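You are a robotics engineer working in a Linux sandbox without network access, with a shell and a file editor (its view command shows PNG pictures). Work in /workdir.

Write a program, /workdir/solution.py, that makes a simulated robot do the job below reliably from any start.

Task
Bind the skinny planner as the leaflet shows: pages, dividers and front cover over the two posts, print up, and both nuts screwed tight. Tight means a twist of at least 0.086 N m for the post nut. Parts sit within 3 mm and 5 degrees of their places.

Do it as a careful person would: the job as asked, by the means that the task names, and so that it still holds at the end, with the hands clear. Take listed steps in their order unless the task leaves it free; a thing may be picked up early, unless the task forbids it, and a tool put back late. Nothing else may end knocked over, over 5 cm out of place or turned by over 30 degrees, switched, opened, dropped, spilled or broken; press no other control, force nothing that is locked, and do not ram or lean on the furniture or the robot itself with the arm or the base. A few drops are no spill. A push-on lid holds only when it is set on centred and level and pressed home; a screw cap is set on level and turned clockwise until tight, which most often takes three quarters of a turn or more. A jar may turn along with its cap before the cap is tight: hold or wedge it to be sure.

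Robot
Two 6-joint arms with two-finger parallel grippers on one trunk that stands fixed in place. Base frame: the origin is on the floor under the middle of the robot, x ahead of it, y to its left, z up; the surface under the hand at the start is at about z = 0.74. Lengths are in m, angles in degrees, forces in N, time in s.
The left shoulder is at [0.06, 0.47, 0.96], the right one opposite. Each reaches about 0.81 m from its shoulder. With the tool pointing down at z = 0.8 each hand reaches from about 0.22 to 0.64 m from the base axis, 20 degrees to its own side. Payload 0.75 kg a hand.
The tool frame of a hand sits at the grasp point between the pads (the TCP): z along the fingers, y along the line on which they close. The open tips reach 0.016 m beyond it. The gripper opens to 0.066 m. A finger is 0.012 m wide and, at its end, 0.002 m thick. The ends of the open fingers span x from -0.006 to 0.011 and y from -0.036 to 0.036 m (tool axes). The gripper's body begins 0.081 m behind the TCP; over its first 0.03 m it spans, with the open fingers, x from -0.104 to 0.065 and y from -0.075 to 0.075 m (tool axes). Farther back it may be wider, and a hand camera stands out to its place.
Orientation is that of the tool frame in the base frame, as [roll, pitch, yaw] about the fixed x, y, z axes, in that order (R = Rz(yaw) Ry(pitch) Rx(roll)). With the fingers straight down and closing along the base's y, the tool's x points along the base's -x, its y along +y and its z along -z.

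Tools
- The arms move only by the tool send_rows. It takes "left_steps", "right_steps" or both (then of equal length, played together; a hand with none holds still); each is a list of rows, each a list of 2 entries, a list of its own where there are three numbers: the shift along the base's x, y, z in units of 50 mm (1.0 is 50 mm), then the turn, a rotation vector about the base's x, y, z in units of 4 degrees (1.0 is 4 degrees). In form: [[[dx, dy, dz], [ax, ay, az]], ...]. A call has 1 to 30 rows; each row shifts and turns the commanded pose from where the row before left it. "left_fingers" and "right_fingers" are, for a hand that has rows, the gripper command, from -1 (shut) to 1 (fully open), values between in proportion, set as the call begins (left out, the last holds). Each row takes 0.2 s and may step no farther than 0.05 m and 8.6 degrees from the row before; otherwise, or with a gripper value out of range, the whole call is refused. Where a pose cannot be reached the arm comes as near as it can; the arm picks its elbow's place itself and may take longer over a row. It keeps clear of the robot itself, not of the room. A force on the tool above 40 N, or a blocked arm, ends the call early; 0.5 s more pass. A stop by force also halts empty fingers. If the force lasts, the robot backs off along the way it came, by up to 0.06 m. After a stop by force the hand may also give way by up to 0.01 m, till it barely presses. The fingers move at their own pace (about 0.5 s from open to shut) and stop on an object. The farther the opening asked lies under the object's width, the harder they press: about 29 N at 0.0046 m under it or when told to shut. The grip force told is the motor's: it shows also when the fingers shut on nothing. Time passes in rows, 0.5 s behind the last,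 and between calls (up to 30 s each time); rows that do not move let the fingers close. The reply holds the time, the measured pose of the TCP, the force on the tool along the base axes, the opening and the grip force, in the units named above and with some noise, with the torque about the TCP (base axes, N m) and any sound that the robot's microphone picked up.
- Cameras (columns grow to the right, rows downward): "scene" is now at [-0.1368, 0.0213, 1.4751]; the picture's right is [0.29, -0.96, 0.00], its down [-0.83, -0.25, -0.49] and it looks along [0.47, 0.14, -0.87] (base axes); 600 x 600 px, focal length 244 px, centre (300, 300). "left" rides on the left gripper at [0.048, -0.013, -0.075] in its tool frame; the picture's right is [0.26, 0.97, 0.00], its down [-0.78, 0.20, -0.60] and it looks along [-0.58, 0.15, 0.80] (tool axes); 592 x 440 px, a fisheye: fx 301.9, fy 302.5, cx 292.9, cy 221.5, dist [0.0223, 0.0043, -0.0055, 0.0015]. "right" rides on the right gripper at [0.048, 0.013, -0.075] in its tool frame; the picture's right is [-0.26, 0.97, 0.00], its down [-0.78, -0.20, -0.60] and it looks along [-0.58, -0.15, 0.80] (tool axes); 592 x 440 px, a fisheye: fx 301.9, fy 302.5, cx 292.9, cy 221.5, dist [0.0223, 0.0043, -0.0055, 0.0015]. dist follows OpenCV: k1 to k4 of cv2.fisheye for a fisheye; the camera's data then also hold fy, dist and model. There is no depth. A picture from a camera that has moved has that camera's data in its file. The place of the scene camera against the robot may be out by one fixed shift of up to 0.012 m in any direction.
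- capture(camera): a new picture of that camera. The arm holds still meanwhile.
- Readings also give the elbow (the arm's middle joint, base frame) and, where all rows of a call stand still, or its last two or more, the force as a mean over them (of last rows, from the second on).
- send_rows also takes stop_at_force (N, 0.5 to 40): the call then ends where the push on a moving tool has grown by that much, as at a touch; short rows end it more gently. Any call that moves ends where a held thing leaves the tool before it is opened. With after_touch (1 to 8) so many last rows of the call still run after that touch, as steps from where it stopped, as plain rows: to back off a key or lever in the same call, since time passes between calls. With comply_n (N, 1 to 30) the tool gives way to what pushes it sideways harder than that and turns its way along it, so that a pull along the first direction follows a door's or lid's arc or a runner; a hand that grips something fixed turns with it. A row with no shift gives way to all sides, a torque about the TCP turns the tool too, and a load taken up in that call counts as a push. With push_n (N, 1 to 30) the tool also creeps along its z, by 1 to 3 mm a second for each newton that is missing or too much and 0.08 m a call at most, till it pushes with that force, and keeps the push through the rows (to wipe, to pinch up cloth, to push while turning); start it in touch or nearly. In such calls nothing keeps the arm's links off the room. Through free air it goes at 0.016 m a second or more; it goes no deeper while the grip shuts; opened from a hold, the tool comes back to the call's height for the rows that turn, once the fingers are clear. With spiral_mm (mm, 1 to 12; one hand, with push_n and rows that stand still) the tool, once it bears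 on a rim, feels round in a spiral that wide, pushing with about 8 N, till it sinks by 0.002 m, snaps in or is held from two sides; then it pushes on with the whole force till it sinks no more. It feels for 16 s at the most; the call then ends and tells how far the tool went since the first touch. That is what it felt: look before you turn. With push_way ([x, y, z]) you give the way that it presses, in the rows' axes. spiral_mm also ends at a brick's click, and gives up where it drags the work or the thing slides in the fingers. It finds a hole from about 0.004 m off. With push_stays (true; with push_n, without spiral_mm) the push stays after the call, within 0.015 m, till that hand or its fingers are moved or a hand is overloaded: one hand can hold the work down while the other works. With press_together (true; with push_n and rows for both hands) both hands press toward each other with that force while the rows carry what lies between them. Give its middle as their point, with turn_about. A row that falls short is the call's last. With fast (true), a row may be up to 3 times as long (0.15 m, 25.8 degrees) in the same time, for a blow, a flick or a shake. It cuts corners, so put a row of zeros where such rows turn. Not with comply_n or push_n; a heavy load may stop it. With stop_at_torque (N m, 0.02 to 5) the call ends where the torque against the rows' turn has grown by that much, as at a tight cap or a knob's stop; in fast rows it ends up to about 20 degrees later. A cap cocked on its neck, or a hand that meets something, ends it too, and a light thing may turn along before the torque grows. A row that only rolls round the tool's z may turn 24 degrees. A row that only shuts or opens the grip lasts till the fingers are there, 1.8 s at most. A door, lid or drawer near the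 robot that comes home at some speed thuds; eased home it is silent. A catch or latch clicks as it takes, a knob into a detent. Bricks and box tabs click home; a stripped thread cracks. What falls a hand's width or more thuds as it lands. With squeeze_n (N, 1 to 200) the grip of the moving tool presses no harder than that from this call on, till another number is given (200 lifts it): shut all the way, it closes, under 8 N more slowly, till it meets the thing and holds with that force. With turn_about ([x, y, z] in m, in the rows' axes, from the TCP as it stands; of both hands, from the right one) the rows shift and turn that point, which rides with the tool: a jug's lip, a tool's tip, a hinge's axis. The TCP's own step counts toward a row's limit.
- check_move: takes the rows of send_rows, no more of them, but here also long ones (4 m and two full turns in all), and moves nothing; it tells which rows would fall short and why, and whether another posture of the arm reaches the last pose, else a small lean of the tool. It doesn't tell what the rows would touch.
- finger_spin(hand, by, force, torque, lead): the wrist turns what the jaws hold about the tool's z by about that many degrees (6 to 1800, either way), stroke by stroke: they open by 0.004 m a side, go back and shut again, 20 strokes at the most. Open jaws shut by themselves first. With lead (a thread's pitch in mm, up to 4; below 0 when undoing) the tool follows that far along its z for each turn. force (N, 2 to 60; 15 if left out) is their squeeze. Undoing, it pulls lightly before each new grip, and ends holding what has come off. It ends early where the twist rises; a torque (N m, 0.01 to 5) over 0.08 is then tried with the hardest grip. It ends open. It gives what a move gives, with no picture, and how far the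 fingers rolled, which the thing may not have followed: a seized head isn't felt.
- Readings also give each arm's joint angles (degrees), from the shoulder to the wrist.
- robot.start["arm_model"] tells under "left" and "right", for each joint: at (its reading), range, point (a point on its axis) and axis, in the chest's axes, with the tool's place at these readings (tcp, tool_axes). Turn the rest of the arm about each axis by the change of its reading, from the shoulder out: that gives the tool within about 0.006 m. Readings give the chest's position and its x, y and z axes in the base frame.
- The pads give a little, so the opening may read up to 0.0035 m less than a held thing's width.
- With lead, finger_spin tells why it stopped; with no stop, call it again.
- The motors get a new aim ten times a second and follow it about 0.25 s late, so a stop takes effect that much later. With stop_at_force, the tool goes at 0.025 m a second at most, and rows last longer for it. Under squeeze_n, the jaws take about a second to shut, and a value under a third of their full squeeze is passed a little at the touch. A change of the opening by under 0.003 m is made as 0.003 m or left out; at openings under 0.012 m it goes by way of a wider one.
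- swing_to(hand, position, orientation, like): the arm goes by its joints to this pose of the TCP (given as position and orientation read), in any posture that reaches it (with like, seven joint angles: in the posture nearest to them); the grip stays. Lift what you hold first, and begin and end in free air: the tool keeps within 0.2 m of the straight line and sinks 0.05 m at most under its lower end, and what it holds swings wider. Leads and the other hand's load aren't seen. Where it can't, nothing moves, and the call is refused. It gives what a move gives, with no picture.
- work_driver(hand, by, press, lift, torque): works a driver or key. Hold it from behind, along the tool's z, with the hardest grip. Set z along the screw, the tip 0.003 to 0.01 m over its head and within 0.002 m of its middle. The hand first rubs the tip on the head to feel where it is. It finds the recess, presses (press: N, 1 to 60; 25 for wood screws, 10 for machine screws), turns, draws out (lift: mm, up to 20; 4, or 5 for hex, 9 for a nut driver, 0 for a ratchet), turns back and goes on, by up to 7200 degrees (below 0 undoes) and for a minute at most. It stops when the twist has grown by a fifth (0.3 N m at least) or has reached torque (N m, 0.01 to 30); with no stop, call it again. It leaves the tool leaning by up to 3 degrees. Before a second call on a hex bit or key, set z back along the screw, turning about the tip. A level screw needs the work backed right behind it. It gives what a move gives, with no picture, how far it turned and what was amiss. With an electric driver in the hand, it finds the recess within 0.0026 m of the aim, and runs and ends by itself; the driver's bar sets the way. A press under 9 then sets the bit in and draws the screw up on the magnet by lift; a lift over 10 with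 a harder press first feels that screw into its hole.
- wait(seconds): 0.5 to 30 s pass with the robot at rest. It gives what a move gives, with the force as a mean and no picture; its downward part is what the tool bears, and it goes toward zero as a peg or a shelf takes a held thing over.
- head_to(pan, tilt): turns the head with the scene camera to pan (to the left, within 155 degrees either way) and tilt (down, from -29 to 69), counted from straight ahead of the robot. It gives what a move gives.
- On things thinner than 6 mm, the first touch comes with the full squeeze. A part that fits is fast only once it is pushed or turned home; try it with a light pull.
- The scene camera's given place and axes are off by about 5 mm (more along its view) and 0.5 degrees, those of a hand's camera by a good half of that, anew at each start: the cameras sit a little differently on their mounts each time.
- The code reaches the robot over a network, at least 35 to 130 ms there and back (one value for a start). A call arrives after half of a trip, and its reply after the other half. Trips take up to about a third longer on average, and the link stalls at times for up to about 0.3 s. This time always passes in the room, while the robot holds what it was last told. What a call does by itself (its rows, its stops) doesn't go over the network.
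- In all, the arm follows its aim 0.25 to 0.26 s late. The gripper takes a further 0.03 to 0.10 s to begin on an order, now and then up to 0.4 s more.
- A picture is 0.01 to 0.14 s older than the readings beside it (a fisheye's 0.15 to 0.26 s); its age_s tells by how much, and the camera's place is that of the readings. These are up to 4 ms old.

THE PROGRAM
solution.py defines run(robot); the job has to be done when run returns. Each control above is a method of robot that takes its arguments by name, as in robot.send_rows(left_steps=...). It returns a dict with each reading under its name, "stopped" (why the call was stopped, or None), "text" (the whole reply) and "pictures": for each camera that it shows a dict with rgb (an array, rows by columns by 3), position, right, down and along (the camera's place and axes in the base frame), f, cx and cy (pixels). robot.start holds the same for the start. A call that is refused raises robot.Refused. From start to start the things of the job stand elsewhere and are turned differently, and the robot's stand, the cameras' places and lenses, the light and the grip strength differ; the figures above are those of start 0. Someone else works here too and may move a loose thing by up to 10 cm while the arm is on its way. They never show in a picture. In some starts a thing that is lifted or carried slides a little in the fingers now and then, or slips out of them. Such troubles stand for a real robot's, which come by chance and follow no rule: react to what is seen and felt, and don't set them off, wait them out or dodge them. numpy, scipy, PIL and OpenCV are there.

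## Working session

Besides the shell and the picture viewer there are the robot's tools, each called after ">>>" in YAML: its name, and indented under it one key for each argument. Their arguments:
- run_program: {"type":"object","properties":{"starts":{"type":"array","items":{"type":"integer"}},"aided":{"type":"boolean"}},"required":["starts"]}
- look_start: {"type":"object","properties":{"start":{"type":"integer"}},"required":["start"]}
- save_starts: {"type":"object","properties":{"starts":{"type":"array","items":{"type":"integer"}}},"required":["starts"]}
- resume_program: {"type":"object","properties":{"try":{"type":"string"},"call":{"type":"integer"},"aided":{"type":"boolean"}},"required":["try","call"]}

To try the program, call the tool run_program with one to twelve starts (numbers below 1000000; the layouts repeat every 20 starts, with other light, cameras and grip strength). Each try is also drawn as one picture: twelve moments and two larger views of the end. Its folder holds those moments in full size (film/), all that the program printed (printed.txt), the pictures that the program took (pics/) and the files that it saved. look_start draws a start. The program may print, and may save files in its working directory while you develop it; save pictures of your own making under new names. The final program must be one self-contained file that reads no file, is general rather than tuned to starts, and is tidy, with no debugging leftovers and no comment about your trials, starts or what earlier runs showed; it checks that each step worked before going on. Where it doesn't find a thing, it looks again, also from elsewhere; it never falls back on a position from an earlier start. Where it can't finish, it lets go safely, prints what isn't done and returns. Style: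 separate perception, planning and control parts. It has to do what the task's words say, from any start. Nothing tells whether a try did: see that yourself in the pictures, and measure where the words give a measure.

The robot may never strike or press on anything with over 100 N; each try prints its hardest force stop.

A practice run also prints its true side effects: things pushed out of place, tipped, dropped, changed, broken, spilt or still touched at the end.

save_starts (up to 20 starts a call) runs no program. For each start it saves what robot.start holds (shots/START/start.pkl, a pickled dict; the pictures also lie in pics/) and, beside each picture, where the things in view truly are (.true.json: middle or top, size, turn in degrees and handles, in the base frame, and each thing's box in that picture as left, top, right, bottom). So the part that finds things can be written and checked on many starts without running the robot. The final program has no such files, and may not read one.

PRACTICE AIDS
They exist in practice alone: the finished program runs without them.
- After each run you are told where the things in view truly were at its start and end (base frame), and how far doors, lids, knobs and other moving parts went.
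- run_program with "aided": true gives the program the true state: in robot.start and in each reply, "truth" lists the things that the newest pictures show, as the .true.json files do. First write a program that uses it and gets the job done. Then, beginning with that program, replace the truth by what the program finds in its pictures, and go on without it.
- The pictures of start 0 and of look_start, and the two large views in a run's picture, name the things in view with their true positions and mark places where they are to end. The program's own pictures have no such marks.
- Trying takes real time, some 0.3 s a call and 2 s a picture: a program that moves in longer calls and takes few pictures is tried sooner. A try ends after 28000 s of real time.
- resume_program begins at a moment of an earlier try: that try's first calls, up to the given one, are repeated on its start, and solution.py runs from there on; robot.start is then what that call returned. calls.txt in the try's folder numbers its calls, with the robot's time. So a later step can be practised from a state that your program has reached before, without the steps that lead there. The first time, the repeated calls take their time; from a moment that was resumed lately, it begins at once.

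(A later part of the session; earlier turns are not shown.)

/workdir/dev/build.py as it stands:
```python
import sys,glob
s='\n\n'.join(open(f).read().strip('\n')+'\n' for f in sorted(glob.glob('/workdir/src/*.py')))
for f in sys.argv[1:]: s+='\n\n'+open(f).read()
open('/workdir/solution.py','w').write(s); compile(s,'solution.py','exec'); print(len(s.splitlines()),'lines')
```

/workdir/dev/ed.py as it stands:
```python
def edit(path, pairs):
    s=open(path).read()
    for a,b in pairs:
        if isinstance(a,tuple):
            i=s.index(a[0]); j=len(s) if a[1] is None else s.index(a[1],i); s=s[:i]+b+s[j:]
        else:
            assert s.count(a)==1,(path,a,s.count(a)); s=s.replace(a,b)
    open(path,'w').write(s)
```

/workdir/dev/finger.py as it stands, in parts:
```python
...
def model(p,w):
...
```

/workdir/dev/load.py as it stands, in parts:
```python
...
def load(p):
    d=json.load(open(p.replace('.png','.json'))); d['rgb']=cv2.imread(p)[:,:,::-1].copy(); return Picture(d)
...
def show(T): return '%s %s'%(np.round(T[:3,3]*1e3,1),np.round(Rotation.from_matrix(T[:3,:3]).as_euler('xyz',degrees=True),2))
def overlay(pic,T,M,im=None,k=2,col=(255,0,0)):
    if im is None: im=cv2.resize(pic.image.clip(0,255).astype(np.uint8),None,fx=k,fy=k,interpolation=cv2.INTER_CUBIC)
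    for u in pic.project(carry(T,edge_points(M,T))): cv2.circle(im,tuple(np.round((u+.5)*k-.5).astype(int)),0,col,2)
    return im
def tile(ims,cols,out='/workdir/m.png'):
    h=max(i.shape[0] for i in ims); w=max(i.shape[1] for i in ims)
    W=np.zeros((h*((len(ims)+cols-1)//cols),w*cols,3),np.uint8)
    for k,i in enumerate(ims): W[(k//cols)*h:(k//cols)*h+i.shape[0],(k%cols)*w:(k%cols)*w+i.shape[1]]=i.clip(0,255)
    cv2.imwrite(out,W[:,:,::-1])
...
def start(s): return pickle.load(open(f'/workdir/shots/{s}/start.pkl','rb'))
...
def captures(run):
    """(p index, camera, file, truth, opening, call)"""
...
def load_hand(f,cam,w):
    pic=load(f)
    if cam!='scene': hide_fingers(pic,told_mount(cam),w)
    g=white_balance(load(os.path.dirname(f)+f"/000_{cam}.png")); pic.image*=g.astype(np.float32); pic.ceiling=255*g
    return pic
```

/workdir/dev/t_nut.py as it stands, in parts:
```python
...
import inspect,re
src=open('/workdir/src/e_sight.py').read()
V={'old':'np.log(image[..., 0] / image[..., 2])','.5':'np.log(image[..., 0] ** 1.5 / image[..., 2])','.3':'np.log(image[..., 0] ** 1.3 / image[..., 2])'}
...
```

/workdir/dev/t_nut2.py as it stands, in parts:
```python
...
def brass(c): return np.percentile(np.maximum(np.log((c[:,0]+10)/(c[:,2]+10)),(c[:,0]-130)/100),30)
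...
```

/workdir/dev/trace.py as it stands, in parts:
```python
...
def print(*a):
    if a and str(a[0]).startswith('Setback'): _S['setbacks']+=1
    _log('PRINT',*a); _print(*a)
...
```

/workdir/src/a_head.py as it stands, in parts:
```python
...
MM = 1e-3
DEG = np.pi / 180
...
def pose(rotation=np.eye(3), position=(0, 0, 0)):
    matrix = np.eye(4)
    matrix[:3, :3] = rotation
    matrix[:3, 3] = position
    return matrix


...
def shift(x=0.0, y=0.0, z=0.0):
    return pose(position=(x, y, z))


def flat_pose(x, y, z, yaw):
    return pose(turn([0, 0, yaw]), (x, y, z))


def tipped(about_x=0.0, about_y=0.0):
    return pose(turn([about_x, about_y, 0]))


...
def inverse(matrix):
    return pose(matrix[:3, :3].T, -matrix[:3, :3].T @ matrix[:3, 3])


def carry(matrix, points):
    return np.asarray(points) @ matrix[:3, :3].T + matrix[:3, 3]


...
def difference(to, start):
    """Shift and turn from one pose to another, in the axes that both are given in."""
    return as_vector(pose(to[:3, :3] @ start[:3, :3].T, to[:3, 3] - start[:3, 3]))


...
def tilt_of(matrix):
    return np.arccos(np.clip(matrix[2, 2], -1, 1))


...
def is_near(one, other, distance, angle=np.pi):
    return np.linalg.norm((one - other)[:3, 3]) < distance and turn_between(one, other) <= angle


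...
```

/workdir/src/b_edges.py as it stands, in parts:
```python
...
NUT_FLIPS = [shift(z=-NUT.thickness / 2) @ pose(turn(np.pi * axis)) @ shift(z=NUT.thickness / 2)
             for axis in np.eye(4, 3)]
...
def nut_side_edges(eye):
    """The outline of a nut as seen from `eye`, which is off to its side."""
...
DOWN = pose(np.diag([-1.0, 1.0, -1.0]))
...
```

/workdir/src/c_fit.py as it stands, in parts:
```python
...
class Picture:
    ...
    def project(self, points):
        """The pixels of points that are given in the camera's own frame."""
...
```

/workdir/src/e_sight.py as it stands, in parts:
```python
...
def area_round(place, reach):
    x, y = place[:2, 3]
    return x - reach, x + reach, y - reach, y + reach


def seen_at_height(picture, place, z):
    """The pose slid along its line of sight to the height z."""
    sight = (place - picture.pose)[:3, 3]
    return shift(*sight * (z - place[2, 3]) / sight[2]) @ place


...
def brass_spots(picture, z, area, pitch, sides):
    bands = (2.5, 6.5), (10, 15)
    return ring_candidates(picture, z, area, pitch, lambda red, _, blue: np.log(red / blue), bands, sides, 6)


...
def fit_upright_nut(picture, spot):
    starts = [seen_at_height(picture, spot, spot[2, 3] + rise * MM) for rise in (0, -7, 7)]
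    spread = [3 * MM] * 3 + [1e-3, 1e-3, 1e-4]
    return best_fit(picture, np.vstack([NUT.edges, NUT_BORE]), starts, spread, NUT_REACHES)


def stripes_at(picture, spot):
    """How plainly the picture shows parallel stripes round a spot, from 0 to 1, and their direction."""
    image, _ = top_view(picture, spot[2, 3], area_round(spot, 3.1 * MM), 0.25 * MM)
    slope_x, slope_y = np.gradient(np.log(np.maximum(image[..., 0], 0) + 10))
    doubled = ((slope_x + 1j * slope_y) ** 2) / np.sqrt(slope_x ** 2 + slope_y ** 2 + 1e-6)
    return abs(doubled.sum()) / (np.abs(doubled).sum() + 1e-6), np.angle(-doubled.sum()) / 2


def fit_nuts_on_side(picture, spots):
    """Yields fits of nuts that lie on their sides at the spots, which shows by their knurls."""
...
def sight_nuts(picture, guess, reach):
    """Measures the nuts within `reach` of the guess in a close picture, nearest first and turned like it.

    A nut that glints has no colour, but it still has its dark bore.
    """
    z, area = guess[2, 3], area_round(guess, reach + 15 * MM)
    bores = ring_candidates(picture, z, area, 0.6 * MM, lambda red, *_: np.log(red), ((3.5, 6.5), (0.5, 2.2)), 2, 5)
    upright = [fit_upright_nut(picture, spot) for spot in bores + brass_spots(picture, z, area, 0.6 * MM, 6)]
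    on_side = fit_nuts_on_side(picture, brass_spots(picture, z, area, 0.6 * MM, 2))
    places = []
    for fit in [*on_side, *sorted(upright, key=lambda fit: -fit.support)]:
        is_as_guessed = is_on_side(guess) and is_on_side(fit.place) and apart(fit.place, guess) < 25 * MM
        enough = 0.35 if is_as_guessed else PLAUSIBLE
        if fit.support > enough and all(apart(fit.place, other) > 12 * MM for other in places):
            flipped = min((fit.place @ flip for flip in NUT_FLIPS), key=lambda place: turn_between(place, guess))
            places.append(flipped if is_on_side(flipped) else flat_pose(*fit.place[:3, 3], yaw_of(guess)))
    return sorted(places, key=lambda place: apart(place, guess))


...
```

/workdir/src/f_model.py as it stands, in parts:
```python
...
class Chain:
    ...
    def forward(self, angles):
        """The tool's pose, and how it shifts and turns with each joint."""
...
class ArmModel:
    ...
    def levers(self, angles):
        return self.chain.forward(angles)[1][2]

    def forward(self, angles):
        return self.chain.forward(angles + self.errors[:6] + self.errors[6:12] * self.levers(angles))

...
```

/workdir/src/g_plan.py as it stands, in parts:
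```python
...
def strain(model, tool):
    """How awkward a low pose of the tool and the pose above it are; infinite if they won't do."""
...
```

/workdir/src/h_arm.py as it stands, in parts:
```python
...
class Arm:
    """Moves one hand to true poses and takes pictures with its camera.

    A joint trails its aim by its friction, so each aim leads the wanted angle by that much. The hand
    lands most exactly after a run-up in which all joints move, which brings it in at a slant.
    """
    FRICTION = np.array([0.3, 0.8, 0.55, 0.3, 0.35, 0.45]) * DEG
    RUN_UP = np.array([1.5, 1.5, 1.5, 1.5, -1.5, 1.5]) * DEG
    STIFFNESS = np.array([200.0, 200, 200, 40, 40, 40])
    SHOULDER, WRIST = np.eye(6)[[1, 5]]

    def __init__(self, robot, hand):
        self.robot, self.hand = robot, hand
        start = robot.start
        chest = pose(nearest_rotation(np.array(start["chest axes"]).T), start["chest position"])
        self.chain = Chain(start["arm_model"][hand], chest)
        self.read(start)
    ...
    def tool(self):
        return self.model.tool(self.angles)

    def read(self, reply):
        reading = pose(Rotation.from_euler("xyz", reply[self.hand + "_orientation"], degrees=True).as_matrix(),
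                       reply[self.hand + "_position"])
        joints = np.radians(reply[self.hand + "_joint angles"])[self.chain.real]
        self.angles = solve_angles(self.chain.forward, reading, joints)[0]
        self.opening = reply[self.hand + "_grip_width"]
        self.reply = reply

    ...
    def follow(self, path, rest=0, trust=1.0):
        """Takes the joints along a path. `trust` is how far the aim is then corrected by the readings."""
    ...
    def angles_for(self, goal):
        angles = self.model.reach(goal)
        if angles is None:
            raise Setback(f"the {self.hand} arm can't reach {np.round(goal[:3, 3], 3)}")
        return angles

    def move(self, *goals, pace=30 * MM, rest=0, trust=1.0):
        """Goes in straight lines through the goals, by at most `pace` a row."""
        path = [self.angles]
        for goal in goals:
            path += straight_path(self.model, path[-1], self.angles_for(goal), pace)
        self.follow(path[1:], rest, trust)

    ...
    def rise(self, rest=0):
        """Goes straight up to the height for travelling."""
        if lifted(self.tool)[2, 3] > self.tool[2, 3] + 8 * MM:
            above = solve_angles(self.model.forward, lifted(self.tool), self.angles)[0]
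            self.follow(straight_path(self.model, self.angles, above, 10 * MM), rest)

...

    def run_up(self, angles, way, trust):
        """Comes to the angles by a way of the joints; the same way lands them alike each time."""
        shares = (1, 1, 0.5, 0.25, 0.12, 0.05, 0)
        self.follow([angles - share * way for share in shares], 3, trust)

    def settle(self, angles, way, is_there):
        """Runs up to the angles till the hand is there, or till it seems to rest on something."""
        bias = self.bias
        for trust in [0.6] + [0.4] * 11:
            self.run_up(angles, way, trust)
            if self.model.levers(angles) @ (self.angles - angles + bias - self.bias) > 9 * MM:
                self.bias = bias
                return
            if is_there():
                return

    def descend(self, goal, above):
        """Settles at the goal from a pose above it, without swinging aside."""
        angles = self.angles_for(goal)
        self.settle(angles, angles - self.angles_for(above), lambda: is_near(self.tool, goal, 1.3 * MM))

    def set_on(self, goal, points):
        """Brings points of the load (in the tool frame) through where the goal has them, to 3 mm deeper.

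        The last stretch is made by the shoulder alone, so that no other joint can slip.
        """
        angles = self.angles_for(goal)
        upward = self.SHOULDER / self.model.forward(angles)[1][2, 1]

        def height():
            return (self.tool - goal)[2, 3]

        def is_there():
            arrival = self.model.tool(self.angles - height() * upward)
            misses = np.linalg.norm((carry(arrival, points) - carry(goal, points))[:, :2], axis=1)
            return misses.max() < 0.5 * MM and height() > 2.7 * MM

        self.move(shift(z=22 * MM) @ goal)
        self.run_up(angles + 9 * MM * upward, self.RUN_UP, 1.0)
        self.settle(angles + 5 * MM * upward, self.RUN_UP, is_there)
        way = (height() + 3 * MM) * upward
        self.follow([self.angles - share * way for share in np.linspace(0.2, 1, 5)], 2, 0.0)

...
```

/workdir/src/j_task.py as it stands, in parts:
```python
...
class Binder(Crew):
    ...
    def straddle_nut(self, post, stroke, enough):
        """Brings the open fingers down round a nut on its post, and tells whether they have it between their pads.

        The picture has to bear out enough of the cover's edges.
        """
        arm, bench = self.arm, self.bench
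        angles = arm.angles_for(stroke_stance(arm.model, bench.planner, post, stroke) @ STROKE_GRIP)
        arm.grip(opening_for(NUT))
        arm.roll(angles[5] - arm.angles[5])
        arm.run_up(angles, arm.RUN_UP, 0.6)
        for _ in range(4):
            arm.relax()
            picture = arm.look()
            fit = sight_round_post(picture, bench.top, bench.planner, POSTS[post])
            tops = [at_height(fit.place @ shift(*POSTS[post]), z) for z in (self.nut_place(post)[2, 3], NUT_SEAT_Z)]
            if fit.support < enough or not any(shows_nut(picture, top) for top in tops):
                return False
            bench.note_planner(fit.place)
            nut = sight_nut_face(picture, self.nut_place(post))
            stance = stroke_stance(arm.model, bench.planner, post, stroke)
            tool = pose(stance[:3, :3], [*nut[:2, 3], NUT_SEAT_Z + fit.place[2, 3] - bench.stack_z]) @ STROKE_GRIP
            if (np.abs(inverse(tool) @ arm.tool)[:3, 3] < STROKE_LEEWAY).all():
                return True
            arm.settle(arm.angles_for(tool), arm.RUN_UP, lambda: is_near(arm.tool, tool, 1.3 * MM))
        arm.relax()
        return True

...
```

```bash
cd /workdir; cat dev/load.py; cat > dev/x17.py <<'EOF'
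# run-up shapes at working heights
cv2.setNumThreads(1)
def run(robot):
    import pickle
    out=[]
    R=np.random.default_rng(int(abs(robot.start['left_position'][0])*1e4)+int(robot.start['pictures']['scene']['rgb'][:50].sum()))
    T=robot.start['truth']; P=[t for t in T if t['name']=='back cover'][0]['centre']
    hand='left' if P[1]>0 else 'right'; s=1 if hand=='left' else -1
    A=Arm(robot,hand)
    def free(p,low):
        for t in T:
            d=np.subtract(p[:2],t['centre'][:2])
            if t['name']=='back cover' and np.linalg.norm(d)<.11: return False
            if low and 'tray' in t['name'] and abs(d[0])<.15 and abs(d[1])<.19: return False
        return True
    n=0
    for _ in range(3000):
        if n==6: break
        low=n in (1,4) and _%1000<700
        goal=flat_pose(R.uniform(.24,.46),s*R.uniform(.08,.4),.772 if low else .795,R.choice([0,np.pi])+R.uniform(-1.5,1.5))@DOWN
        if not free(goal[:3,3],low) or strain(A.model,goal)>2: continue
        n+=1
        for name in R.permutation(list('CEFGHIJ')):
            try:
                A.rise()
                A.move(shift(R.uniform(-.03,.03),R.uniform(-.03,.03),.05)@goal)
                A.move(shift(z=22*MM)@goal,pace=10*MM)
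                q=A.angles_for(goal); way=q-A.angles_for(shift(z=14*MM)@goal); up=q-way; U=A.RUN_UP
                pre=[up]+[up-sh*U*.6 for sh in (1,1,.5,.2,0)]
                path={'C':pre+[q-sh*way for sh in (.5,.25,.12,.05,0)],
                      'I':pre+[q-sh*way for sh in (.5,.2,0)],
                      'E':[q-sh*U for sh in (1,1,.5,.25,.12,.05,0)],
                      'F':[q-sh*U for sh in (1,1,.5,.2,0)],
                      'G':[q-sh*U*.6 for sh in (1,1,.5,.2,0)],
                      'H':[q-sh*U*.6 for sh in (1,1,.5,0)],
                      'J':[q-sh*U*.6 for sh in (1,1,.5,.2,0,0,0,0)]}[name]
                E=[];J=[];upw=A.SHOULDER/A.model.forward(q)[1][2,1]
                for trust in (1,.6,.4,.4,.4,.4,.4):
                    A.follow(path,3,trust)
                    h=(A.tool-goal)[2,3]
                    E.append(np.r_[difference(A.tool,goal)[:3],difference(A.model.tool(A.angles-h*upw),goal)[:2]]*1e3); J.append((A.angles-q)/DEG)
                out.append((name,hand,goal,way/DEG,np.array(E),np.array(J)))
            except (Setback,robot.Refused) as e: print(e)
        pickle.dump(out,open('out.pkl','wb'))
    A.rise()
EOF
python dev/build.py dev/x17.py
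```

```text
import json,glob,pickle,sys,os
for _f in sorted(glob.glob('/workdir/src/*.py')): exec(compile(open(_f).read(),_f,'exec'))
from scipy.optimize import least_squares
np.set_printoptions(precision=2,suppress=True,linewidth=200)
def load(p):
    d=json.load(open(p.replace('.png','.json'))); d['rgb']=cv2.imread(p)[:,:,::-1].copy(); return Picture(d)
def toolT(r,h): return pose(Rotation.from_euler('xyz',r[h+'_orientation'],degrees=True).as_matrix(),r[h+'_position'])
def show(T): return '%s %s'%(np.round(T[:3,3]*1e3,1),np.round(Rotation.from_matrix(T[:3,:3]).as_euler('xyz',degrees=True),2))
def overlay(pic,T,M,im=None,k=2,col=(255,0,0)):
    if im is None: im=cv2.resize(pic.image.clip(0,255).astype(np.uint8),None,fx=k,fy=k,interpolation=cv2.INTER_CUBIC)
    for u in pic.project(carry(T,edge_points(M,T))): cv2.circle(im,tuple(np.round((u+.5)*k-.5).astype(int)),0,col,2)
    return im
def tile(ims,cols,out='/workdir/m.png'):
    h=max(i.shape[0] for i in ims); w=max(i.shape[1] for i in ims)
    W=np.zeros((h*((len(ims)+cols-1)//cols),w*cols,3),np.uint8)
    for k,i in enumerate(ims): W[(k//cols)*h:(k//cols)*h+i.shape[0],(k%cols)*w:(k%cols)*w+i.shape[1]]=i.clip(0,255)
    cv2.imwrite(out,W[:,:,::-1])
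def rect(pic,T,xr,yr,res,z=0):
    X,Y=np.meshgrid(np.arange(xr[0],xr[1],res),np.arange(yr[1],yr[0],-res))
    return pic.sample(pic.project(carry(T,np.stack([X,Y,np.full_like(X,z)],-1)))).clip(0,255).astype(np.uint8)
def readlog(run):
    out=[]
    with open(f'/workdir/runs/{run}/log.pkl','rb') as f:
        while True:
            try: out.append(pickle.load(f))
            except EOFError: return out
NAMES={'back cover':'back cover','note pages':'note page block','teal divider':'teal tab divider','week pages':'week page block','orange divider':'orange tab divider','month pages':'month page block','front cover':'striped front cover'}
def truth(s,cam='scene'): return json.load(open(f'/workdir/shots/{s}/pics/000_{cam}.true.json'))['things']
def start(s): return pickle.load(open(f'/workdir/shots/{s}/start.pkl','rb'))
def true_place(T,part):
    t=[t for t in T if t['name']==NAMES[part.name]]
    return flat_pose(*t[0]['centre'][:2],t[0]['foot_top_z'][0]+part.thickness,(t[0]['yaw']+90)*DEG) if t else None
def all_truth(s):
    T=[]
    for c in ('scene','left','right'):
        for t in truth(s,c):
            if not any(u['name']==t['name'] and np.hypot(*np.subtract(u['centre'],t['centre'])[:2])<.02 for u in T): T.append(t)
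    return T
def told_mount(cam):
    s=1 if cam=='left' else -1
    return pose(nearest_rotation(np.array([[.26*s,.97,0],[-.78,.2*s,-.6],[-.58,.15*s,.8]]).T),[.048,-.013*s,-.075])
def captures(run):
    """(p index, camera, file, truth, opening, call)"""
    sys.path.insert(0,'/workdir/dev'); import mont
    L=readlog(run); P=mont.pics(run); p=0; w={'left':.066,'right':.066}; out=[]
    for i,(n,k,r) in enumerate(L):
        if isinstance(r,dict):
            for h in w: w[h]=r.get(h+'_grip_width',w[h])
        if n=='capture':
            p+=1; out.append((p,k['camera'],P[p],r.get('truth',[]),w.get(k['camera']),i))
    return out
def load_hand(f,cam,w):
    pic=load(f)
    if cam!='scene': hide_fingers(pic,told_mount(cam),w)
    g=white_balance(load(os.path.dirname(f)+f"/000_{cam}.png")); pic.image*=g.astype(np.float32); pic.ceiling=255*g
    return pic
2334 lines
```

>>> run_program:
  starts: [621,622,627,638]
  aided: true

```text
start 621: the program ran to its end; ended at 904 s after 416 calls; force stops 1, the hardest at 44 N; side effects: none; picture: runs/031_start621/film.png
truly, at the start (base frame, m): back cover middle [0.439, 0.24, 0.757], turned 125.0 degrees; note page block middle [0.387, 0.571, 0.76], turned -97.0 degrees; teal tab divider middle [0.385, -0.123, 0.759], turned -87.0 degrees; week page block middle [0.377, 0.486, 0.76], turned -97.0 degrees; orange tab divider middle [0.376, 0.049, 0.759], turned -87.0 degrees; month page block middle [0.398, 0.657, 0.76], turned -97.0 degrees; striped front cover middle [0.375, -0.037, 0.759], turned -87.0 degrees; post nut middle [0.286, 0.523, 0.751], turned -22.0 degrees; post nut middle [0.287, -0.033, 0.751], turned 138.0 degrees; cover tray middle [0.36, -0.038, 0.749], turned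 -87.0 degrees; planner leaflet middle [0.686, 0.274, 0.873], turned -82.0 degrees; page tray middle [0.372, 0.573, 0.749], turned -97.0 degrees
truly, at the end (base frame, m): back cover middle [0.439, 0.24, 0.757], turned 125.0 degrees; note page block middle [0.393, 0.6, 0.76], turned -95.0 degrees; teal tab divider middle [0.385, -0.123, 0.759], turned -87.0 degrees; week page block middle [0.385, 0.522, 0.76], turned -94.0 degrees; orange tab divider middle [0.376, 0.049, 0.759], turned -87.0 degrees; month page block middle [0.401, 0.685, 0.76], turned -95.0 degrees; striped front cover middle [0.375, -0.037, 0.759], turned -87.0 degrees; post nut middle [0.292, 0.548, 0.751], turned -20.0 degrees; post nut middle [0.287, -0.033, 0.751], turned 138.0 degrees; cover tray middle [0.36, -0.038, 0.749], turned -87.0 degrees; planner leaflet middle [0.686, 0.274, 0.873], turned -82.0 degrees
the left arm fell short (stopped in row 27 (left hand): the force on the tool passed its limit at 44 N (the readings are from after the stop); the commanded pose is now the measured one)

start 622: the program ran to its end; ended at 952 s after 422 calls; force stops 0; side effects: none; picture: runs/031_start622/film.png
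truly, at the start (base frame, m): back cover middle [0.419, 0.195, 0.757], turned -165.0 degrees; note page block middle [0.326, 0.487, 0.76], turned -88.0 degrees; teal tab divider middle [0.361, -0.145, 0.759], turned -93.0 degrees; week page block middle [0.329, 0.401, 0.76], turned -88.0 degrees; orange tab divider middle [0.371, 0.026, 0.759], turned -93.0 degrees; month page block middle [0.323, 0.573, 0.76], turned -88.0 degrees; striped front cover middle [0.36, -0.059, 0.759], turned -93.0 degrees; post nut middle [0.241, 0.453, 0.751], turned 52.0 degrees; post nut middle [0.255, -0.053, 0.751], turned 87.0 degrees; cover tray middle [0.345, -0.058, 0.749], turned -93.0 degrees; planner leaflet middle [0.634, 0.226, 0.873], turned -85.0 degrees; page tray middle [0.311, 0.486, 0.749], turned -88.0 degrees; folded teal t-shirt middle [0.53, -0.405, 0.771], turned -89.0 degrees; folded teal t-shirt middle [0.54, -0.401, 0.75], turned -91.0 degrees
truly, at the end (base frame, m): back cover middle [0.419, 0.195, 0.757], turned -165.0 degrees; note page block middle [0.326, 0.487, 0.76], turned -88.0 degrees; teal tab divider middle [0.361, -0.145, 0.759], turned -93.0 degrees; week page block middle [0.329, 0.401, 0.76], turned -88.0 degrees; orange tab divider middle [0.371, 0.026, 0.759], turned -93.0 degrees; month page block middle [0.323, 0.573, 0.76], turned -88.0 degrees; striped front cover middle [0.36, -0.059, 0.759], turned -93.0 degrees; post nut middle [0.241, 0.453, 0.751], turned 52.0 degrees; post nut middle [0.255, -0.053, 0.751], turned 87.0 degrees; cover tray middle [0.345, -0.058, 0.749], turned -93.0 degrees; page tray middle [0.311, 0.486, 0.749], turned -88.0 degrees; planner leaflet middle [0.634, 0.226, 0.873], turned -85.0 degrees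; folded teal t-shirt middle [0.53, -0.405, 0.771], turned -89.0 degrees; folded teal t-shirt middle [0.54, -0.401, 0.75], turned -91.0 degrees

start 627: the program ran to its end; ended at 967 s after 424 calls; force stops 0; side effects: none; picture: runs/031_start627/film.png
truly, at the start (base frame, m): back cover middle [0.446, 0.244, 0.757], turned -100.0 degrees; note page block middle [0.41, 0.509, 0.76], turned -87.0 degrees; teal tab divider middle [0.385, -0.057, 0.759], turned -95.0 degrees; week page block middle [0.413, 0.424, 0.76], turned -87.0 degrees; orange tab divider middle [0.401, 0.114, 0.759], turned -95.0 degrees; month page block middle [0.406, 0.595, 0.76], turned -87.0 degrees; striped front cover middle [0.388, 0.029, 0.759], turned -95.0 degrees; post nut middle [0.313, 0.419, 0.751], turned 38.0 degrees; post nut middle [0.283, 0.039, 0.751], turned 85.0 degrees; cover tray middle [0.373, 0.031, 0.749], turned -95.0 degrees; page tray middle [0.395, 0.509, 0.749], turned -87.0 degrees; planner leaflet middle [0.657, 0.283, 0.873], turned -89.0 degrees
truly, at the end (base frame, m): back cover middle [0.446, 0.244, 0.757], turned -100.0 degrees; note page block middle [0.41, 0.509, 0.76], turned -87.0 degrees; teal tab divider middle [0.385, -0.057, 0.759], turned -95.0 degrees; week page block middle [0.413, 0.424, 0.76], turned -87.0 degrees; orange tab divider middle [0.401, 0.114, 0.759], turned -95.0 degrees; month page block middle [0.406, 0.595, 0.76], turned -87.0 degrees; striped front cover middle [0.388, 0.029, 0.759], turned -95.0 degrees; post nut middle [0.313, 0.419, 0.751], turned 38.0 degrees; post nut middle [0.283, 0.039, 0.751], turned 85.0 degrees; cover tray middle [0.373, 0.031, 0.749], turned -95.0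 degrees; planner leaflet middle [0.657, 0.283, 0.873], turned -89.0 degrees; page tray middle [0.395, 0.509, 0.749], turned -87.0 degrees

start 638: the program ran to its end; ended at 947 s after 422 calls; force stops 0; side effects: none; picture: runs/031_start638/film.png
truly, at the start (base frame, m): back cover middle [0.358, 0.273, 0.757], turned 101.0 degrees; note page block middle [0.344, 0.522, 0.76], turned -95.0 degrees; teal tab divider middle [0.358, -0.051, 0.759], turned -83.0 degrees; week page block middle [0.336, 0.437, 0.76], turned -95.0 degrees; orange tab divider middle [0.339, 0.119, 0.759], turned -83.0 degrees; month page block middle [0.351, 0.608, 0.76], turned -95.0 degrees; striped front cover middle [0.343, 0.033, 0.759], turned -83.0 degrees; post nut middle [0.251, 0.413, 0.751], turned 177.0 degrees; post nut middle [0.248, 0.033, 0.751], turned -97.0 degrees; cover tray middle [0.328, 0.032, 0.749], turned -83.0 degrees; page tray middle [0.329, 0.524, 0.749], turned -95.0 degrees; planner leaflet middle [0.636, 0.291, 0.873], turned -93.0 degrees
truly, at the end (base frame, m): back cover middle [0.358, 0.273, 0.757], turned 101.0 degrees; note page block middle [0.344, 0.522, 0.76], turned -95.0 degrees; teal tab divider middle [0.358, -0.051, 0.759], turned -83.0 degrees; week page block middle [0.336, 0.437, 0.76], turned -95.0 degrees; orange tab divider middle [0.339, 0.119, 0.759], turned -83.0 degrees; month page block middle [0.351, 0.608, 0.76], turned -95.0 degrees; striped front cover middle [0.343, 0.033, 0.759], turned -83.0 degrees; post nut middle [0.251, 0.413, 0.751], turned 177.0 degrees; post nut middle [0.248, 0.033, 0.751], turned -97.0 degrees; cover tray middle [0.328, 0.032, 0.749], turned -83.0 degrees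; planner leaflet middle [0.636, 0.291, 0.873], turned -93.0 degrees; page tray middle [0.329, 0.524, 0.749], turned -95.0 degrees
```

```bash
cd /workdir; cat > dev/t17.py <<'EOF'
import pickle,glob,sys,numpy as np
np.set_printoptions(precision=2,suppress=True,linewidth=220)
fs=sorted(glob.glob('runs/%s_*/out.pkl'%sys.argv[1]))
O=[o+(f,) for f in fs for o in pickle.load(open(f,'rb'))]
O=[o for o in O if np.abs(o[4][2:]).max()<6]
for n in sorted({o[0] for o in O}):
    E=np.array([o[4] for o in O if o[0]==n])
    L=np.linalg.norm(E[:,2:,3:],axis=2); N=np.linalg.norm(E[...,:3],axis=2)
    per=[np.median([np.linalg.norm(o[4][2:,3:],axis=1) for o in O if o[0]==n and o[-1]==f]) for f in fs]
    print(n,len(E),'arrival med %.2f p90 %.2f <.5: %.2f'%(np.median(L),np.percentile(L,90),(L<.5).mean()),'| 3d med',np.median(N,0),'p90 %.2f'%np.percentile(N[:,2:],90),'per start',np.array(per))
print([(round(o[2][0,3],2),round(o[2][1,3],2),round(o[2][2,3],3)) for o in O if o[0]=='C'])
EOF
python dev/t17.py 031
```

```text
C 23 arrival med 0.71 p90 1.35 <.5: 0.25 | 3d med [1.92 1.08 1.09 0.94 0.93 1.08 1.01] p90 1.54 per start [0.85 0.66 0.76 0.66]
E 24 arrival med 0.82 p90 1.66 <.5: 0.25 | 3d med [2.11 1.23 0.96 1.02 1.07 1.16 1.12] p90 2.04 per start [1.09 0.56 0.99 0.61]
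F 23 arrival med 0.97 p90 1.73 <.5: 0.14 | 3d med [2.2  1.73 1.4  1.44 1.32 1.23 1.38] p90 2.23 per start [1.16 0.8  1.2  1.05]
G 24 arrival med 1.08 p90 2.05 <.5: 0.09 | 3d med [2.08 1.23 1.04 1.34 1.36 1.33 1.31] p90 2.51 per start [1.5  0.84 0.99 0.96]
H 23 arrival med 1.16 p90 2.00 <.5: 0.10 | 3d med [2.38 1.47 1.43 1.43 1.19 1.43 1.55] p90 2.39 per start [0.95 1.18 1.61 1.02]
I 23 arrival med 0.84 p90 1.35 <.5: 0.25 | 3d med [2.58 1.28 1.08 1.01 0.88 1.05 0.74] p90 1.74 per start [1.06 0.7  0.88 0.58]
J 22 arrival med 0.95 p90 1.68 <.5: 0.17 | 3d med [2.4  1.38 1.1  1.59 0.94 1.19 1.24] p90 1.92 per start [1.   0.95 1.16 0.78]
[(np.float64(0.35), np.float64(0.13), np.float64(0.795)), (np.float64(0.36), np.float64(0.38), np.float64(0.772)), (np.float64(0.39), np.float64(0.12), np.float64(0.795)), (np.float64(0.3), np.float64(0.13), np.float64(0.795)), (np.float64(0.33), np.float64(0.13), np.float64(0.795)), (np.float64(0.24), np.float64(0.23), np.float64(0.795)), (np.float64(0.31), np.float64(0.14), np.float64(0.772)), (np.float64(0.25), np.float64(0.16), np.float64(0.795)), (np.float64(0.25), np.float64(0.16), np.float64(0.795)), (np.float64(0.25), np.float64(0.2), np.float64(0.772)), (np.float64(0.27), np.float64(0.16), np.float64(0.795)), (np.float64(0.29), np.float64(0.36), np.float64(0.795)), (np.float64(0.33), np.float64(0.29), np.float64(0.772)), (np.float64(0.34), np.float64(0.33), np.float64(0.795)), (np.float64(0.43), np.float64(0.11), np.float64(0.795)), (np.float64(0.3), np.float64(0.27), np.float64(0.772)), (np.float64(0.28), np.float64(0.11), np.float64(0.795)), (np.float64(0.26), np.float64(0.16), np.float64(0.795)), (np.float64(0.25), np.float64(0.22), np.float64(0.772)), (np.float64(0.41), np.float64(0.14), np.float64(0.795)), (np.float64(0.45), np.float64(0.36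), np.float64(0.795)), (np.float64(0.24), np.float64(0.28), np.float64(0.772)), (np.float64(0.36), np.float64(0.1), np.float64(0.795))]
```

```bash
cd /workdir; cat > dev/t_side.py <<'EOF'
exec(open('/workdir/dev/load.py').read())
C=captures('029_start621')
for p in (169,171,187,189,191):
    _,cam,f,T,w,_=C[p-1]
    pic=load_hand(f,cam,w)
    sp=brass_spots(pic,.7533,area_round(shift(.315,.55),.06),.6*MM,2)
    print(p,[(np.round(s[:2,3]*1e3),np.round(stripes_at(pic,s),2)) for s in sp])
    for fit in fit_nuts_on_side(pic,sp): print('   side %.2f'%fit.support,show(fit.place))
    for s in sp[:1]:
        fit=fit_upright_nut(pic,s); print('   up %.2f'%fit.support,show(fit.place))
        for dz in (0,3,6):
          s2=seen_at_height(pic,s,s[2,3]+dz*MM)
          print('   ',[np.round(stripes_at(pic,s2@shift(x*MM)),2) for x in (-4,-2,0,2,4)])
EOF
python dev/t_side.py; grep -n "def nut_side_edges" -A22 src/*.py
```

```text
169 [(array([320., 558.]), array([ 0.88, -0.24], dtype=float32))]
   side 0.74 [325.4 556.2 750.2] [ -1.11  90.   -14.25]
   up 0.53 [319.9 558.3 753.1] [0. 0. 0.]
    [array([0.12, 1.31], dtype=float32), array([ 0.19, -0.09], dtype=float32), array([ 0.88, -0.24], dtype=float32), array([ 0.88, -0.23], dtype=float32), array([ 0.23, -0.54], dtype=float32)]
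    [array([0.13, 1.33], dtype=float32), array([ 0.16, -0.09], dtype=float32), array([ 0.87, -0.25], dtype=float32), array([ 0.86, -0.23], dtype=float32), array([ 0.21, -0.55], dtype=float32)]
    [array([0.15, 1.36], dtype=float32), array([ 0.13, -0.11], dtype=float32), array([ 0.86, -0.25], dtype=float32), array([ 0.84, -0.24], dtype=float32), array([ 0.19, -0.57], dtype=float32)]
171 [(array([308., 554.]), array([ 0.06, -0.1 ], dtype=float32))]
   up 0.57 [308.3 553.8 754.2] [-0.  0. -0.]
    [array([0.42, 1.14], dtype=float32), array([0.32, 1.26], dtype=float32), array([ 0.06, -0.1 ], dtype=float32), array([ 0.81, -0.23], dtype=float32), array([ 0.9 , -0.25], dtype=float32)]
    [array([0.39, 1.12], dtype=float32), array([0.32, 1.26], dtype=float32), array([ 0.06, -0.09], dtype=float32), array([ 0.8 , -0.24], dtype=float32), array([ 0.86, -0.25], dtype=float32)]
    [array([0.37, 1.13], dtype=float32), array([0.32, 1.26], dtype=float32), array([ 0.05, -0.08], dtype=float32), array([ 0.8 , -0.24], dtype=float32), array([ 0.81, -0.25], dtype=float32)]
187 [(array([307., 554.]), array([0.17, 1.06], dtype=float32))]
   up 0.58 [308.9 554.  753.8] [-0. -0. -0.]
    [array([0.43, 1.11], dtype=float32), array([0.43, 1.19], dtype=float32), array([0.17, 1.06], dtype=float32), array([ 0.5 , -0.23], dtype=float32), array([ 0.91, -0.26], dtype=float32)]
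    [array([0.41, 1.13], dtype=float32), array([0.41, 1.2 ], dtype=float32), array([0.16, 1.09], dtype=float32), array([ 0.49, -0.24], dtype=float32), array([ 0.91, -0.26], dtype=float32)]
    [array([0.4 , 1.14], dtype=float32), array([0.4, 1.2], dtype=float32), array([0.15, 1.11], dtype=float32), array([ 0.48, -0.25], dtype=float32), array([ 0.92, -0.27], dtype=float32)]
189 [(array([322., 556.]), array([ 0.93, -0.23], dtype=float32))]
   side 0.69 [325.6 555.8 750.6] [179.9   90.   166.64]
   up 0.46 [320.5 556.7 752.3] [ 0. -0.  0.]
    [array([0.04, 0.87], dtype=float32), array([ 0.69, -0.19], dtype=float32), array([ 0.93, -0.23], dtype=float32), array([ 0.67, -0.27], dtype=float32), array([ 0.13, -1.29], dtype=float32)]
    [array([0.04, 1.11], dtype=float32), array([ 0.64, -0.18], dtype=float32), array([ 0.92, -0.23], dtype=float32), array([ 0.6 , -0.27], dtype=float32), array([ 0.12, -1.33], dtype=float32)]
    [array([0.06, 1.2 ], dtype=float32), array([ 0.6 , -0.18], dtype=float32), array([ 0.92, -0.23], dtype=float32), array([ 0.54, -0.27], dtype=float32), array([ 0.13, -1.35], dtype=float32)]
191 [(array([308., 554.]), array([0.1 , 0.06], dtype=float32))]
   up 0.64 [308.9 553.9 753.5] [ 0. -0. -0.]
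    [array([0.45, 1.12], dtype=float32), array([0.31, 1.2 ], dtype=float32), array([0.1 , 0.06], dtype=float32), array([ 0.84, -0.24], dtype=float32), array([ 0.91, -0.25], dtype=float32)]
    [array([0.42, 1.13], dtype=float32), array([0.31, 1.2 ], dtype=float32), array([0.08, 0.09], dtype=float32), array([ 0.84, -0.24], dtype=float32), array([ 0.9 , -0.25], dtype=float32)]
    [array([0.4 , 1.13], dtype=float32), array([0.3, 1.2], dtype=float32), array([0.07, 0.13], dtype=float32), array([ 0.84, -0.24], dtype=float32), array([ 0.85, -0.26], dtype=float32)]
src/b_edges.py:156:def nut_side_edges(eye):
src/b_edges.py-157-    """The outline of a nut as seen from `eye`, which is off to its side."""
src/b_edges.py-158-    radius, height, bearing = NUT.width / 2 / MM, NUT.thickness / MM, np.arctan2(eye[1], eye[0])
src/b_edges.py-159-    edges = [line_edges(out * radius, out * radius - [0, 0, height], out, 1, trim=1, pitch=0.7)
src/b_edges.py-160-             for out in (turn([0, 0, bearing + side * np.pi / 2])[:, 0] for side in (1, -1))]
src/b_edges.py-161-    for z, way in ((0, 1), (-height, -1)):
src/b_edges.py-162-        face_shows = (eye[2] - z * MM) * way > 0
src/b_edges.py-163-        for angle in bearing + np.pi * face_shows + np.linspace(-60, 60, 15) * DEG:
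src/b_edges.py-164-            out, along, _ = turn([0, 0, angle]).T
src/b_edges.py-165-            edges.append([*(out * radius + [0, 0, z]) * MM, *along, 0, 0, way, 1, 0])
src/b_edges.py-166-    return np.vstack(edges)
src/b_edges.py-167-
src/b_edges.py-168-
src/b_edges.py-169-def is_on_side(place):
src/b_edges.py-170-    return tilt_of(place) > 60 * DEG
src/b_edges.py-171-
src/b_edges.py-172-
src/b_edges.py-173-DOWN = pose(np.diag([-1.0, 1.0, -1.0]))
src/b_edges.py-174-TIP_DEPTH = 16 * MM
src/b_edges.py-175-FULL_OPENING = 66 * MM
src/b_edges.py-176-HAND_BODY = np.c_[box(-104, 65, -75, 75), [-81] * 4] * MM
src/b_edges.py-177-# The outline of a finger's end, in millimetres in the tool frame, from its pad outwards.
src/b_edges.py-178-FINGER_INNER = [(-15.75, 3.87, -24), (-1.57, 0, 16), (7.6, 0, 16)]
```

```bash
cd /workdir; cp -r src old/src_029; cat > /tmp/e.py <<'EOF'
exec(open('dev/ed.py').read())
edit('src/h_arm.py',[
("""    RUN_UP = np.array([1.5, 1.5, 1.5, 1.5, -1.5, 1.5]) * DEG
""","""    EASING = np.array([[1, 1, 0.5, 0.25, 0.12, 0.05, 0]]).T
    RUN_UP = EASING * [1.5, 1.5, 1.5, 1.5, -1.5, 1.5] * DEG
"""),
(("    def run_up(self, angles, way, trust):","    def set_on("),'''    def settle(self, angles, way, is_there):
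        """Runs up to the angles by a way of the joints, which lands them much alike each time, till the hand is there.

        Each miss earns more slack. It gives up where the hand seems to rest on something.
        """
        bias = self.bias
        for misses in range(15):
            self.follow(angles - way, 3, 0.4 if misses else 0.6)
            if self.model.levers(angles) @ (self.angles - angles + bias - self.bias) > 9 * MM:
                self.bias = bias
                return
            if is_there(1 + (misses / 12) ** 2):
                return

    def settle_at(self, goal, way=RUN_UP):
        self.settle(self.angles_for(goal), way, lambda slack: is_near(self.tool, goal, 1.3 * MM * slack))

    def descend(self, goal, above):
        """Settles at the goal straight from a pose above it, to which the run-up leads."""
        drop = self.angles_for(goal) - self.angles_for(above)
        self.settle_at(goal, np.vstack([drop, drop + 0.6 * self.RUN_UP[[0, 1, 2, 3, -1]], drop * self.EASING[2:]]))

'''),
("        def is_there():\n","        def is_there(slack):\n"),
("misses.max() < 0.5 * MM and","misses.max() < 0.5 * MM * slack and"),
("self.run_up(angles + 9 * MM * upward, self.RUN_UP, 1.0)","self.follow(angles + 9 * MM * upward - self.RUN_UP, rest=3)"),
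])
edit('src/j_task.py',[
("arm.run_up(angles, arm.RUN_UP, 0.6)","arm.follow(angles - arm.RUN_UP, rest=3, trust=0.6)"),
("arm.settle(arm.angles_for(tool), arm.RUN_UP, lambda: is_near(arm.tool, tool, 1.3 * MM))","arm.settle_at(tool)"),
])
edit('src/e_sight.py',[
("""    on_side = fit_nuts_on_side(picture, brass_spots(picture, z, area, 0.6 * MM, 2))
""","""    spots = brass_spots(picture, z, area, 0.6 * MM, 2)
    if tilt_of(guess) > 80 * DEG:
        spots += [shift(*way * MM * guess[:3, 2]) @ spot for spot, way in product(spots[:2], (-4, 4))]
    on_side = fit_nuts_on_side(picture, spots)
"""),
("""    A nut that glints has no colour, but it still has its dark bore.
""","""    A nut that glints has no colour, but it still has its dark bore. Where one lies on its side and shows
    an end, its knurls are a little along its axis from the middle of the brass.
"""),
])
EOF
python /tmp/e.py; cat > dev/t_side.py <<'EOF'
exec(open('/workdir/dev/load.py').read())
C=captures('029_start621')
g=flat_pose(.3254,.5562,.7533,-15*DEG)@tipped(0,np.pi/2)
for p in (169,171,187,189,191):
    _,cam,f,T,w,_=C[p-1]
    pic=load_hand(f,cam,w)
    for gg in (g,g@NUT_FLIPS[0]): print(p,[show(x) for x in sight_nuts(pic,gg,.11)])
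EOF
python dev/t_side.py; grep -n "^NUT_FLIPS" -A2 src/*.py; grep -n "def tilt_of" -A3 src/*.py
```

```text
169 ['[325.4 556.2 750.2] [ -1.11  90.   -14.25]']
169 ['[315.6 558.5 750.3] [  0.22  90.   166.69]']
171 ['[308.3 556.7 750.6] [-179.84   90.   -108.65]']
171 ['[305.7 550.8 751.5] [   0.12   90.   -110.19]']
187 ['[309.7 560.  751.3] [ 180.     90.   -112.78]']
187 ['[305.8 550.8 751.3] [  -0.05   90.   -113.19]']
189 ['[325.6 555.8 750.6] [179.9   90.   166.64]']
189 ['[315.8 558.1 750.6] [ -0.09  90.   166.59]']
191 ['[308.3 556.9 751. ] [-179.86   90.   -109.59]']
191 ['[306.1 550.7 751. ] [   0.03   90.   -111.19]']
src/b_edges.py:123:NUT_FLIPS = [shift(z=-NUT.thickness / 2) @ pose(turn(np.pi * axis)) @ shift(z=NUT.thickness / 2)
src/b_edges.py-124-             for axis in np.eye(4, 3)]
src/b_edges.py-125-NUT_SEAT_Z = 0.777
src/a_head.py:87:def tilt_of(matrix):
src/a_head.py-88-    return np.arccos(np.clip(matrix[2, 2], -1, 1))
src/a_head.py-89-
src/a_head.py-90-
```

```bash
cd /workdir; cat > /tmp/e.py <<'EOF'
exec(open('dev/ed.py').read())
edit('src/e_sight.py',[
("""        spots += [shift(*way * MM * guess[:3, 2]) @ spot for spot, way in product(spots[:2], (-4, 4))]
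""","""        ways = [shift(*way * MM * guess[:3, 2]) for way in (0, -4, 4)]
        spots = [max((way @ spot for way in ways), key=lambda spot: stripes_at(picture, spot)[0]) for spot in spots]
"""),
])
EOF
python /tmp/e.py; python dev/t_side.py; ls dev/t_*; ls runs | cut -c1-3 | uniq | tr '\n' ' '
```

```text
169 ['[325.4 556.2 750.2] [ -1.11  90.   -14.25]']
169 ['[315.6 558.5 750.3] [  0.22  90.   166.69]']
171 []
171 []
187 ['[308.9 554.  743.7] [180.   0. 180.]']
187 ['[308.9 554.  753.7] [  0.   0. -15.]']
189 ['[325.6 555.8 750.6] [179.9   90.   166.64]']
189 ['[315.8 558.1 750.6] [ -0.09  90.   166.59]']
191 ['[308.9 554.  743.5] [180.   0. 180.]']
191 ['[308.9 554.  753.6] [  0.   0. -15.]']
dev/t_col.py
dev/t_col2.py
dev/t_col3.py
dev/t_col4.py
dev/t_col5.py
dev/t_depth.py
dev/t_drag.py
dev/t_drop.py
dev/t_drop2.py
dev/t_ends.py
dev/t_far.py
dev/t_held.py
dev/t_holes.py
dev/t_lean.py
dev/t_m2.py
dev/t_m3.py
dev/t_meas.py
dev/t_meas2.py
dev/t_nut.py
dev/t_nut2.py
dev/t_nut3.py
dev/t_pl1.py
dev/t_pl2.py
dev/t_pl3.py
dev/t_plan.py
dev/t_resc.py
dev/t_round.py
dev/t_round2.py
dev/t_runups.py
dev/t_scene.py
dev/t_search.py
dev/t_search2.py
dev/t_setnut.py
dev/t_side.py
dev/t_side2.py
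dev/t_tray.py
dev/t_tray2.py
dev/t_tray3.py
dev/t_tz.py
dev/t_wedge.py
002 003 004 005 006 007 008 009 010 011 012 013 014 015 016 017 018 019 020 021 022 023 024 025 026 027 028 029 030 031 
```

```bash
cd /workdir; cat > dev/t_side.py <<'EOF'
exec(open('/workdir/dev/load.py').read())
C=captures('029_start621')
g=flat_pose(.3254,.5562,.7533,-15*DEG)@tipped(0,np.pi/2)
ims=[]
for p in (171,187,191):
    _,cam,f,T,w,_=C[p-1]
    pic=load_hand(f,cam,w)
    sp=brass_spots(pic,.7533,area_round(shift(.315,.55),.06),.6*MM,2)
    for way in (2,4,6):
      for fit in fit_nuts_on_side(pic,[shift(*way*MM*g[:3,2])@sp[0]]):
        print(p,way,'%.2f'%fit.support,show(fit.place))
        u=pic.project(sp[0][:3,3]).astype(int)*6
        im=overlay(pic,fit.place,nut_side_edges(carry(inverse(fit.place),pic.pose[:3,3])),k=6)
        ims.append(im[max(0,u[1]-150):u[1]+150,u[0]-150:u[0]+150])
tile(ims,3)
EOF
python dev/t_side.py
```

```text
171 2 0.56 [313.6 551.9 749.8] [-179.68   90.    166.21]
171 4 0.26 [317.2 550.9 750.1] [ -0.27  90.   -13.14]
187 2 0.61 [313.6 552.2 750.1] [-179.66   90.    166.67]
187 4 0.20 [317.5 551.  750.2] [ -0.36  90.   -14.87]
187 6 0.22 [322.1 553.  750.7] [  0.05  90.   -13.31]
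191 2 0.61 [313.6 552.5 750. ] [179.93  90.   166.42]
191 4 0.22 [317.5 551.  750.4] [ -0.3  90.  -13.7]
```

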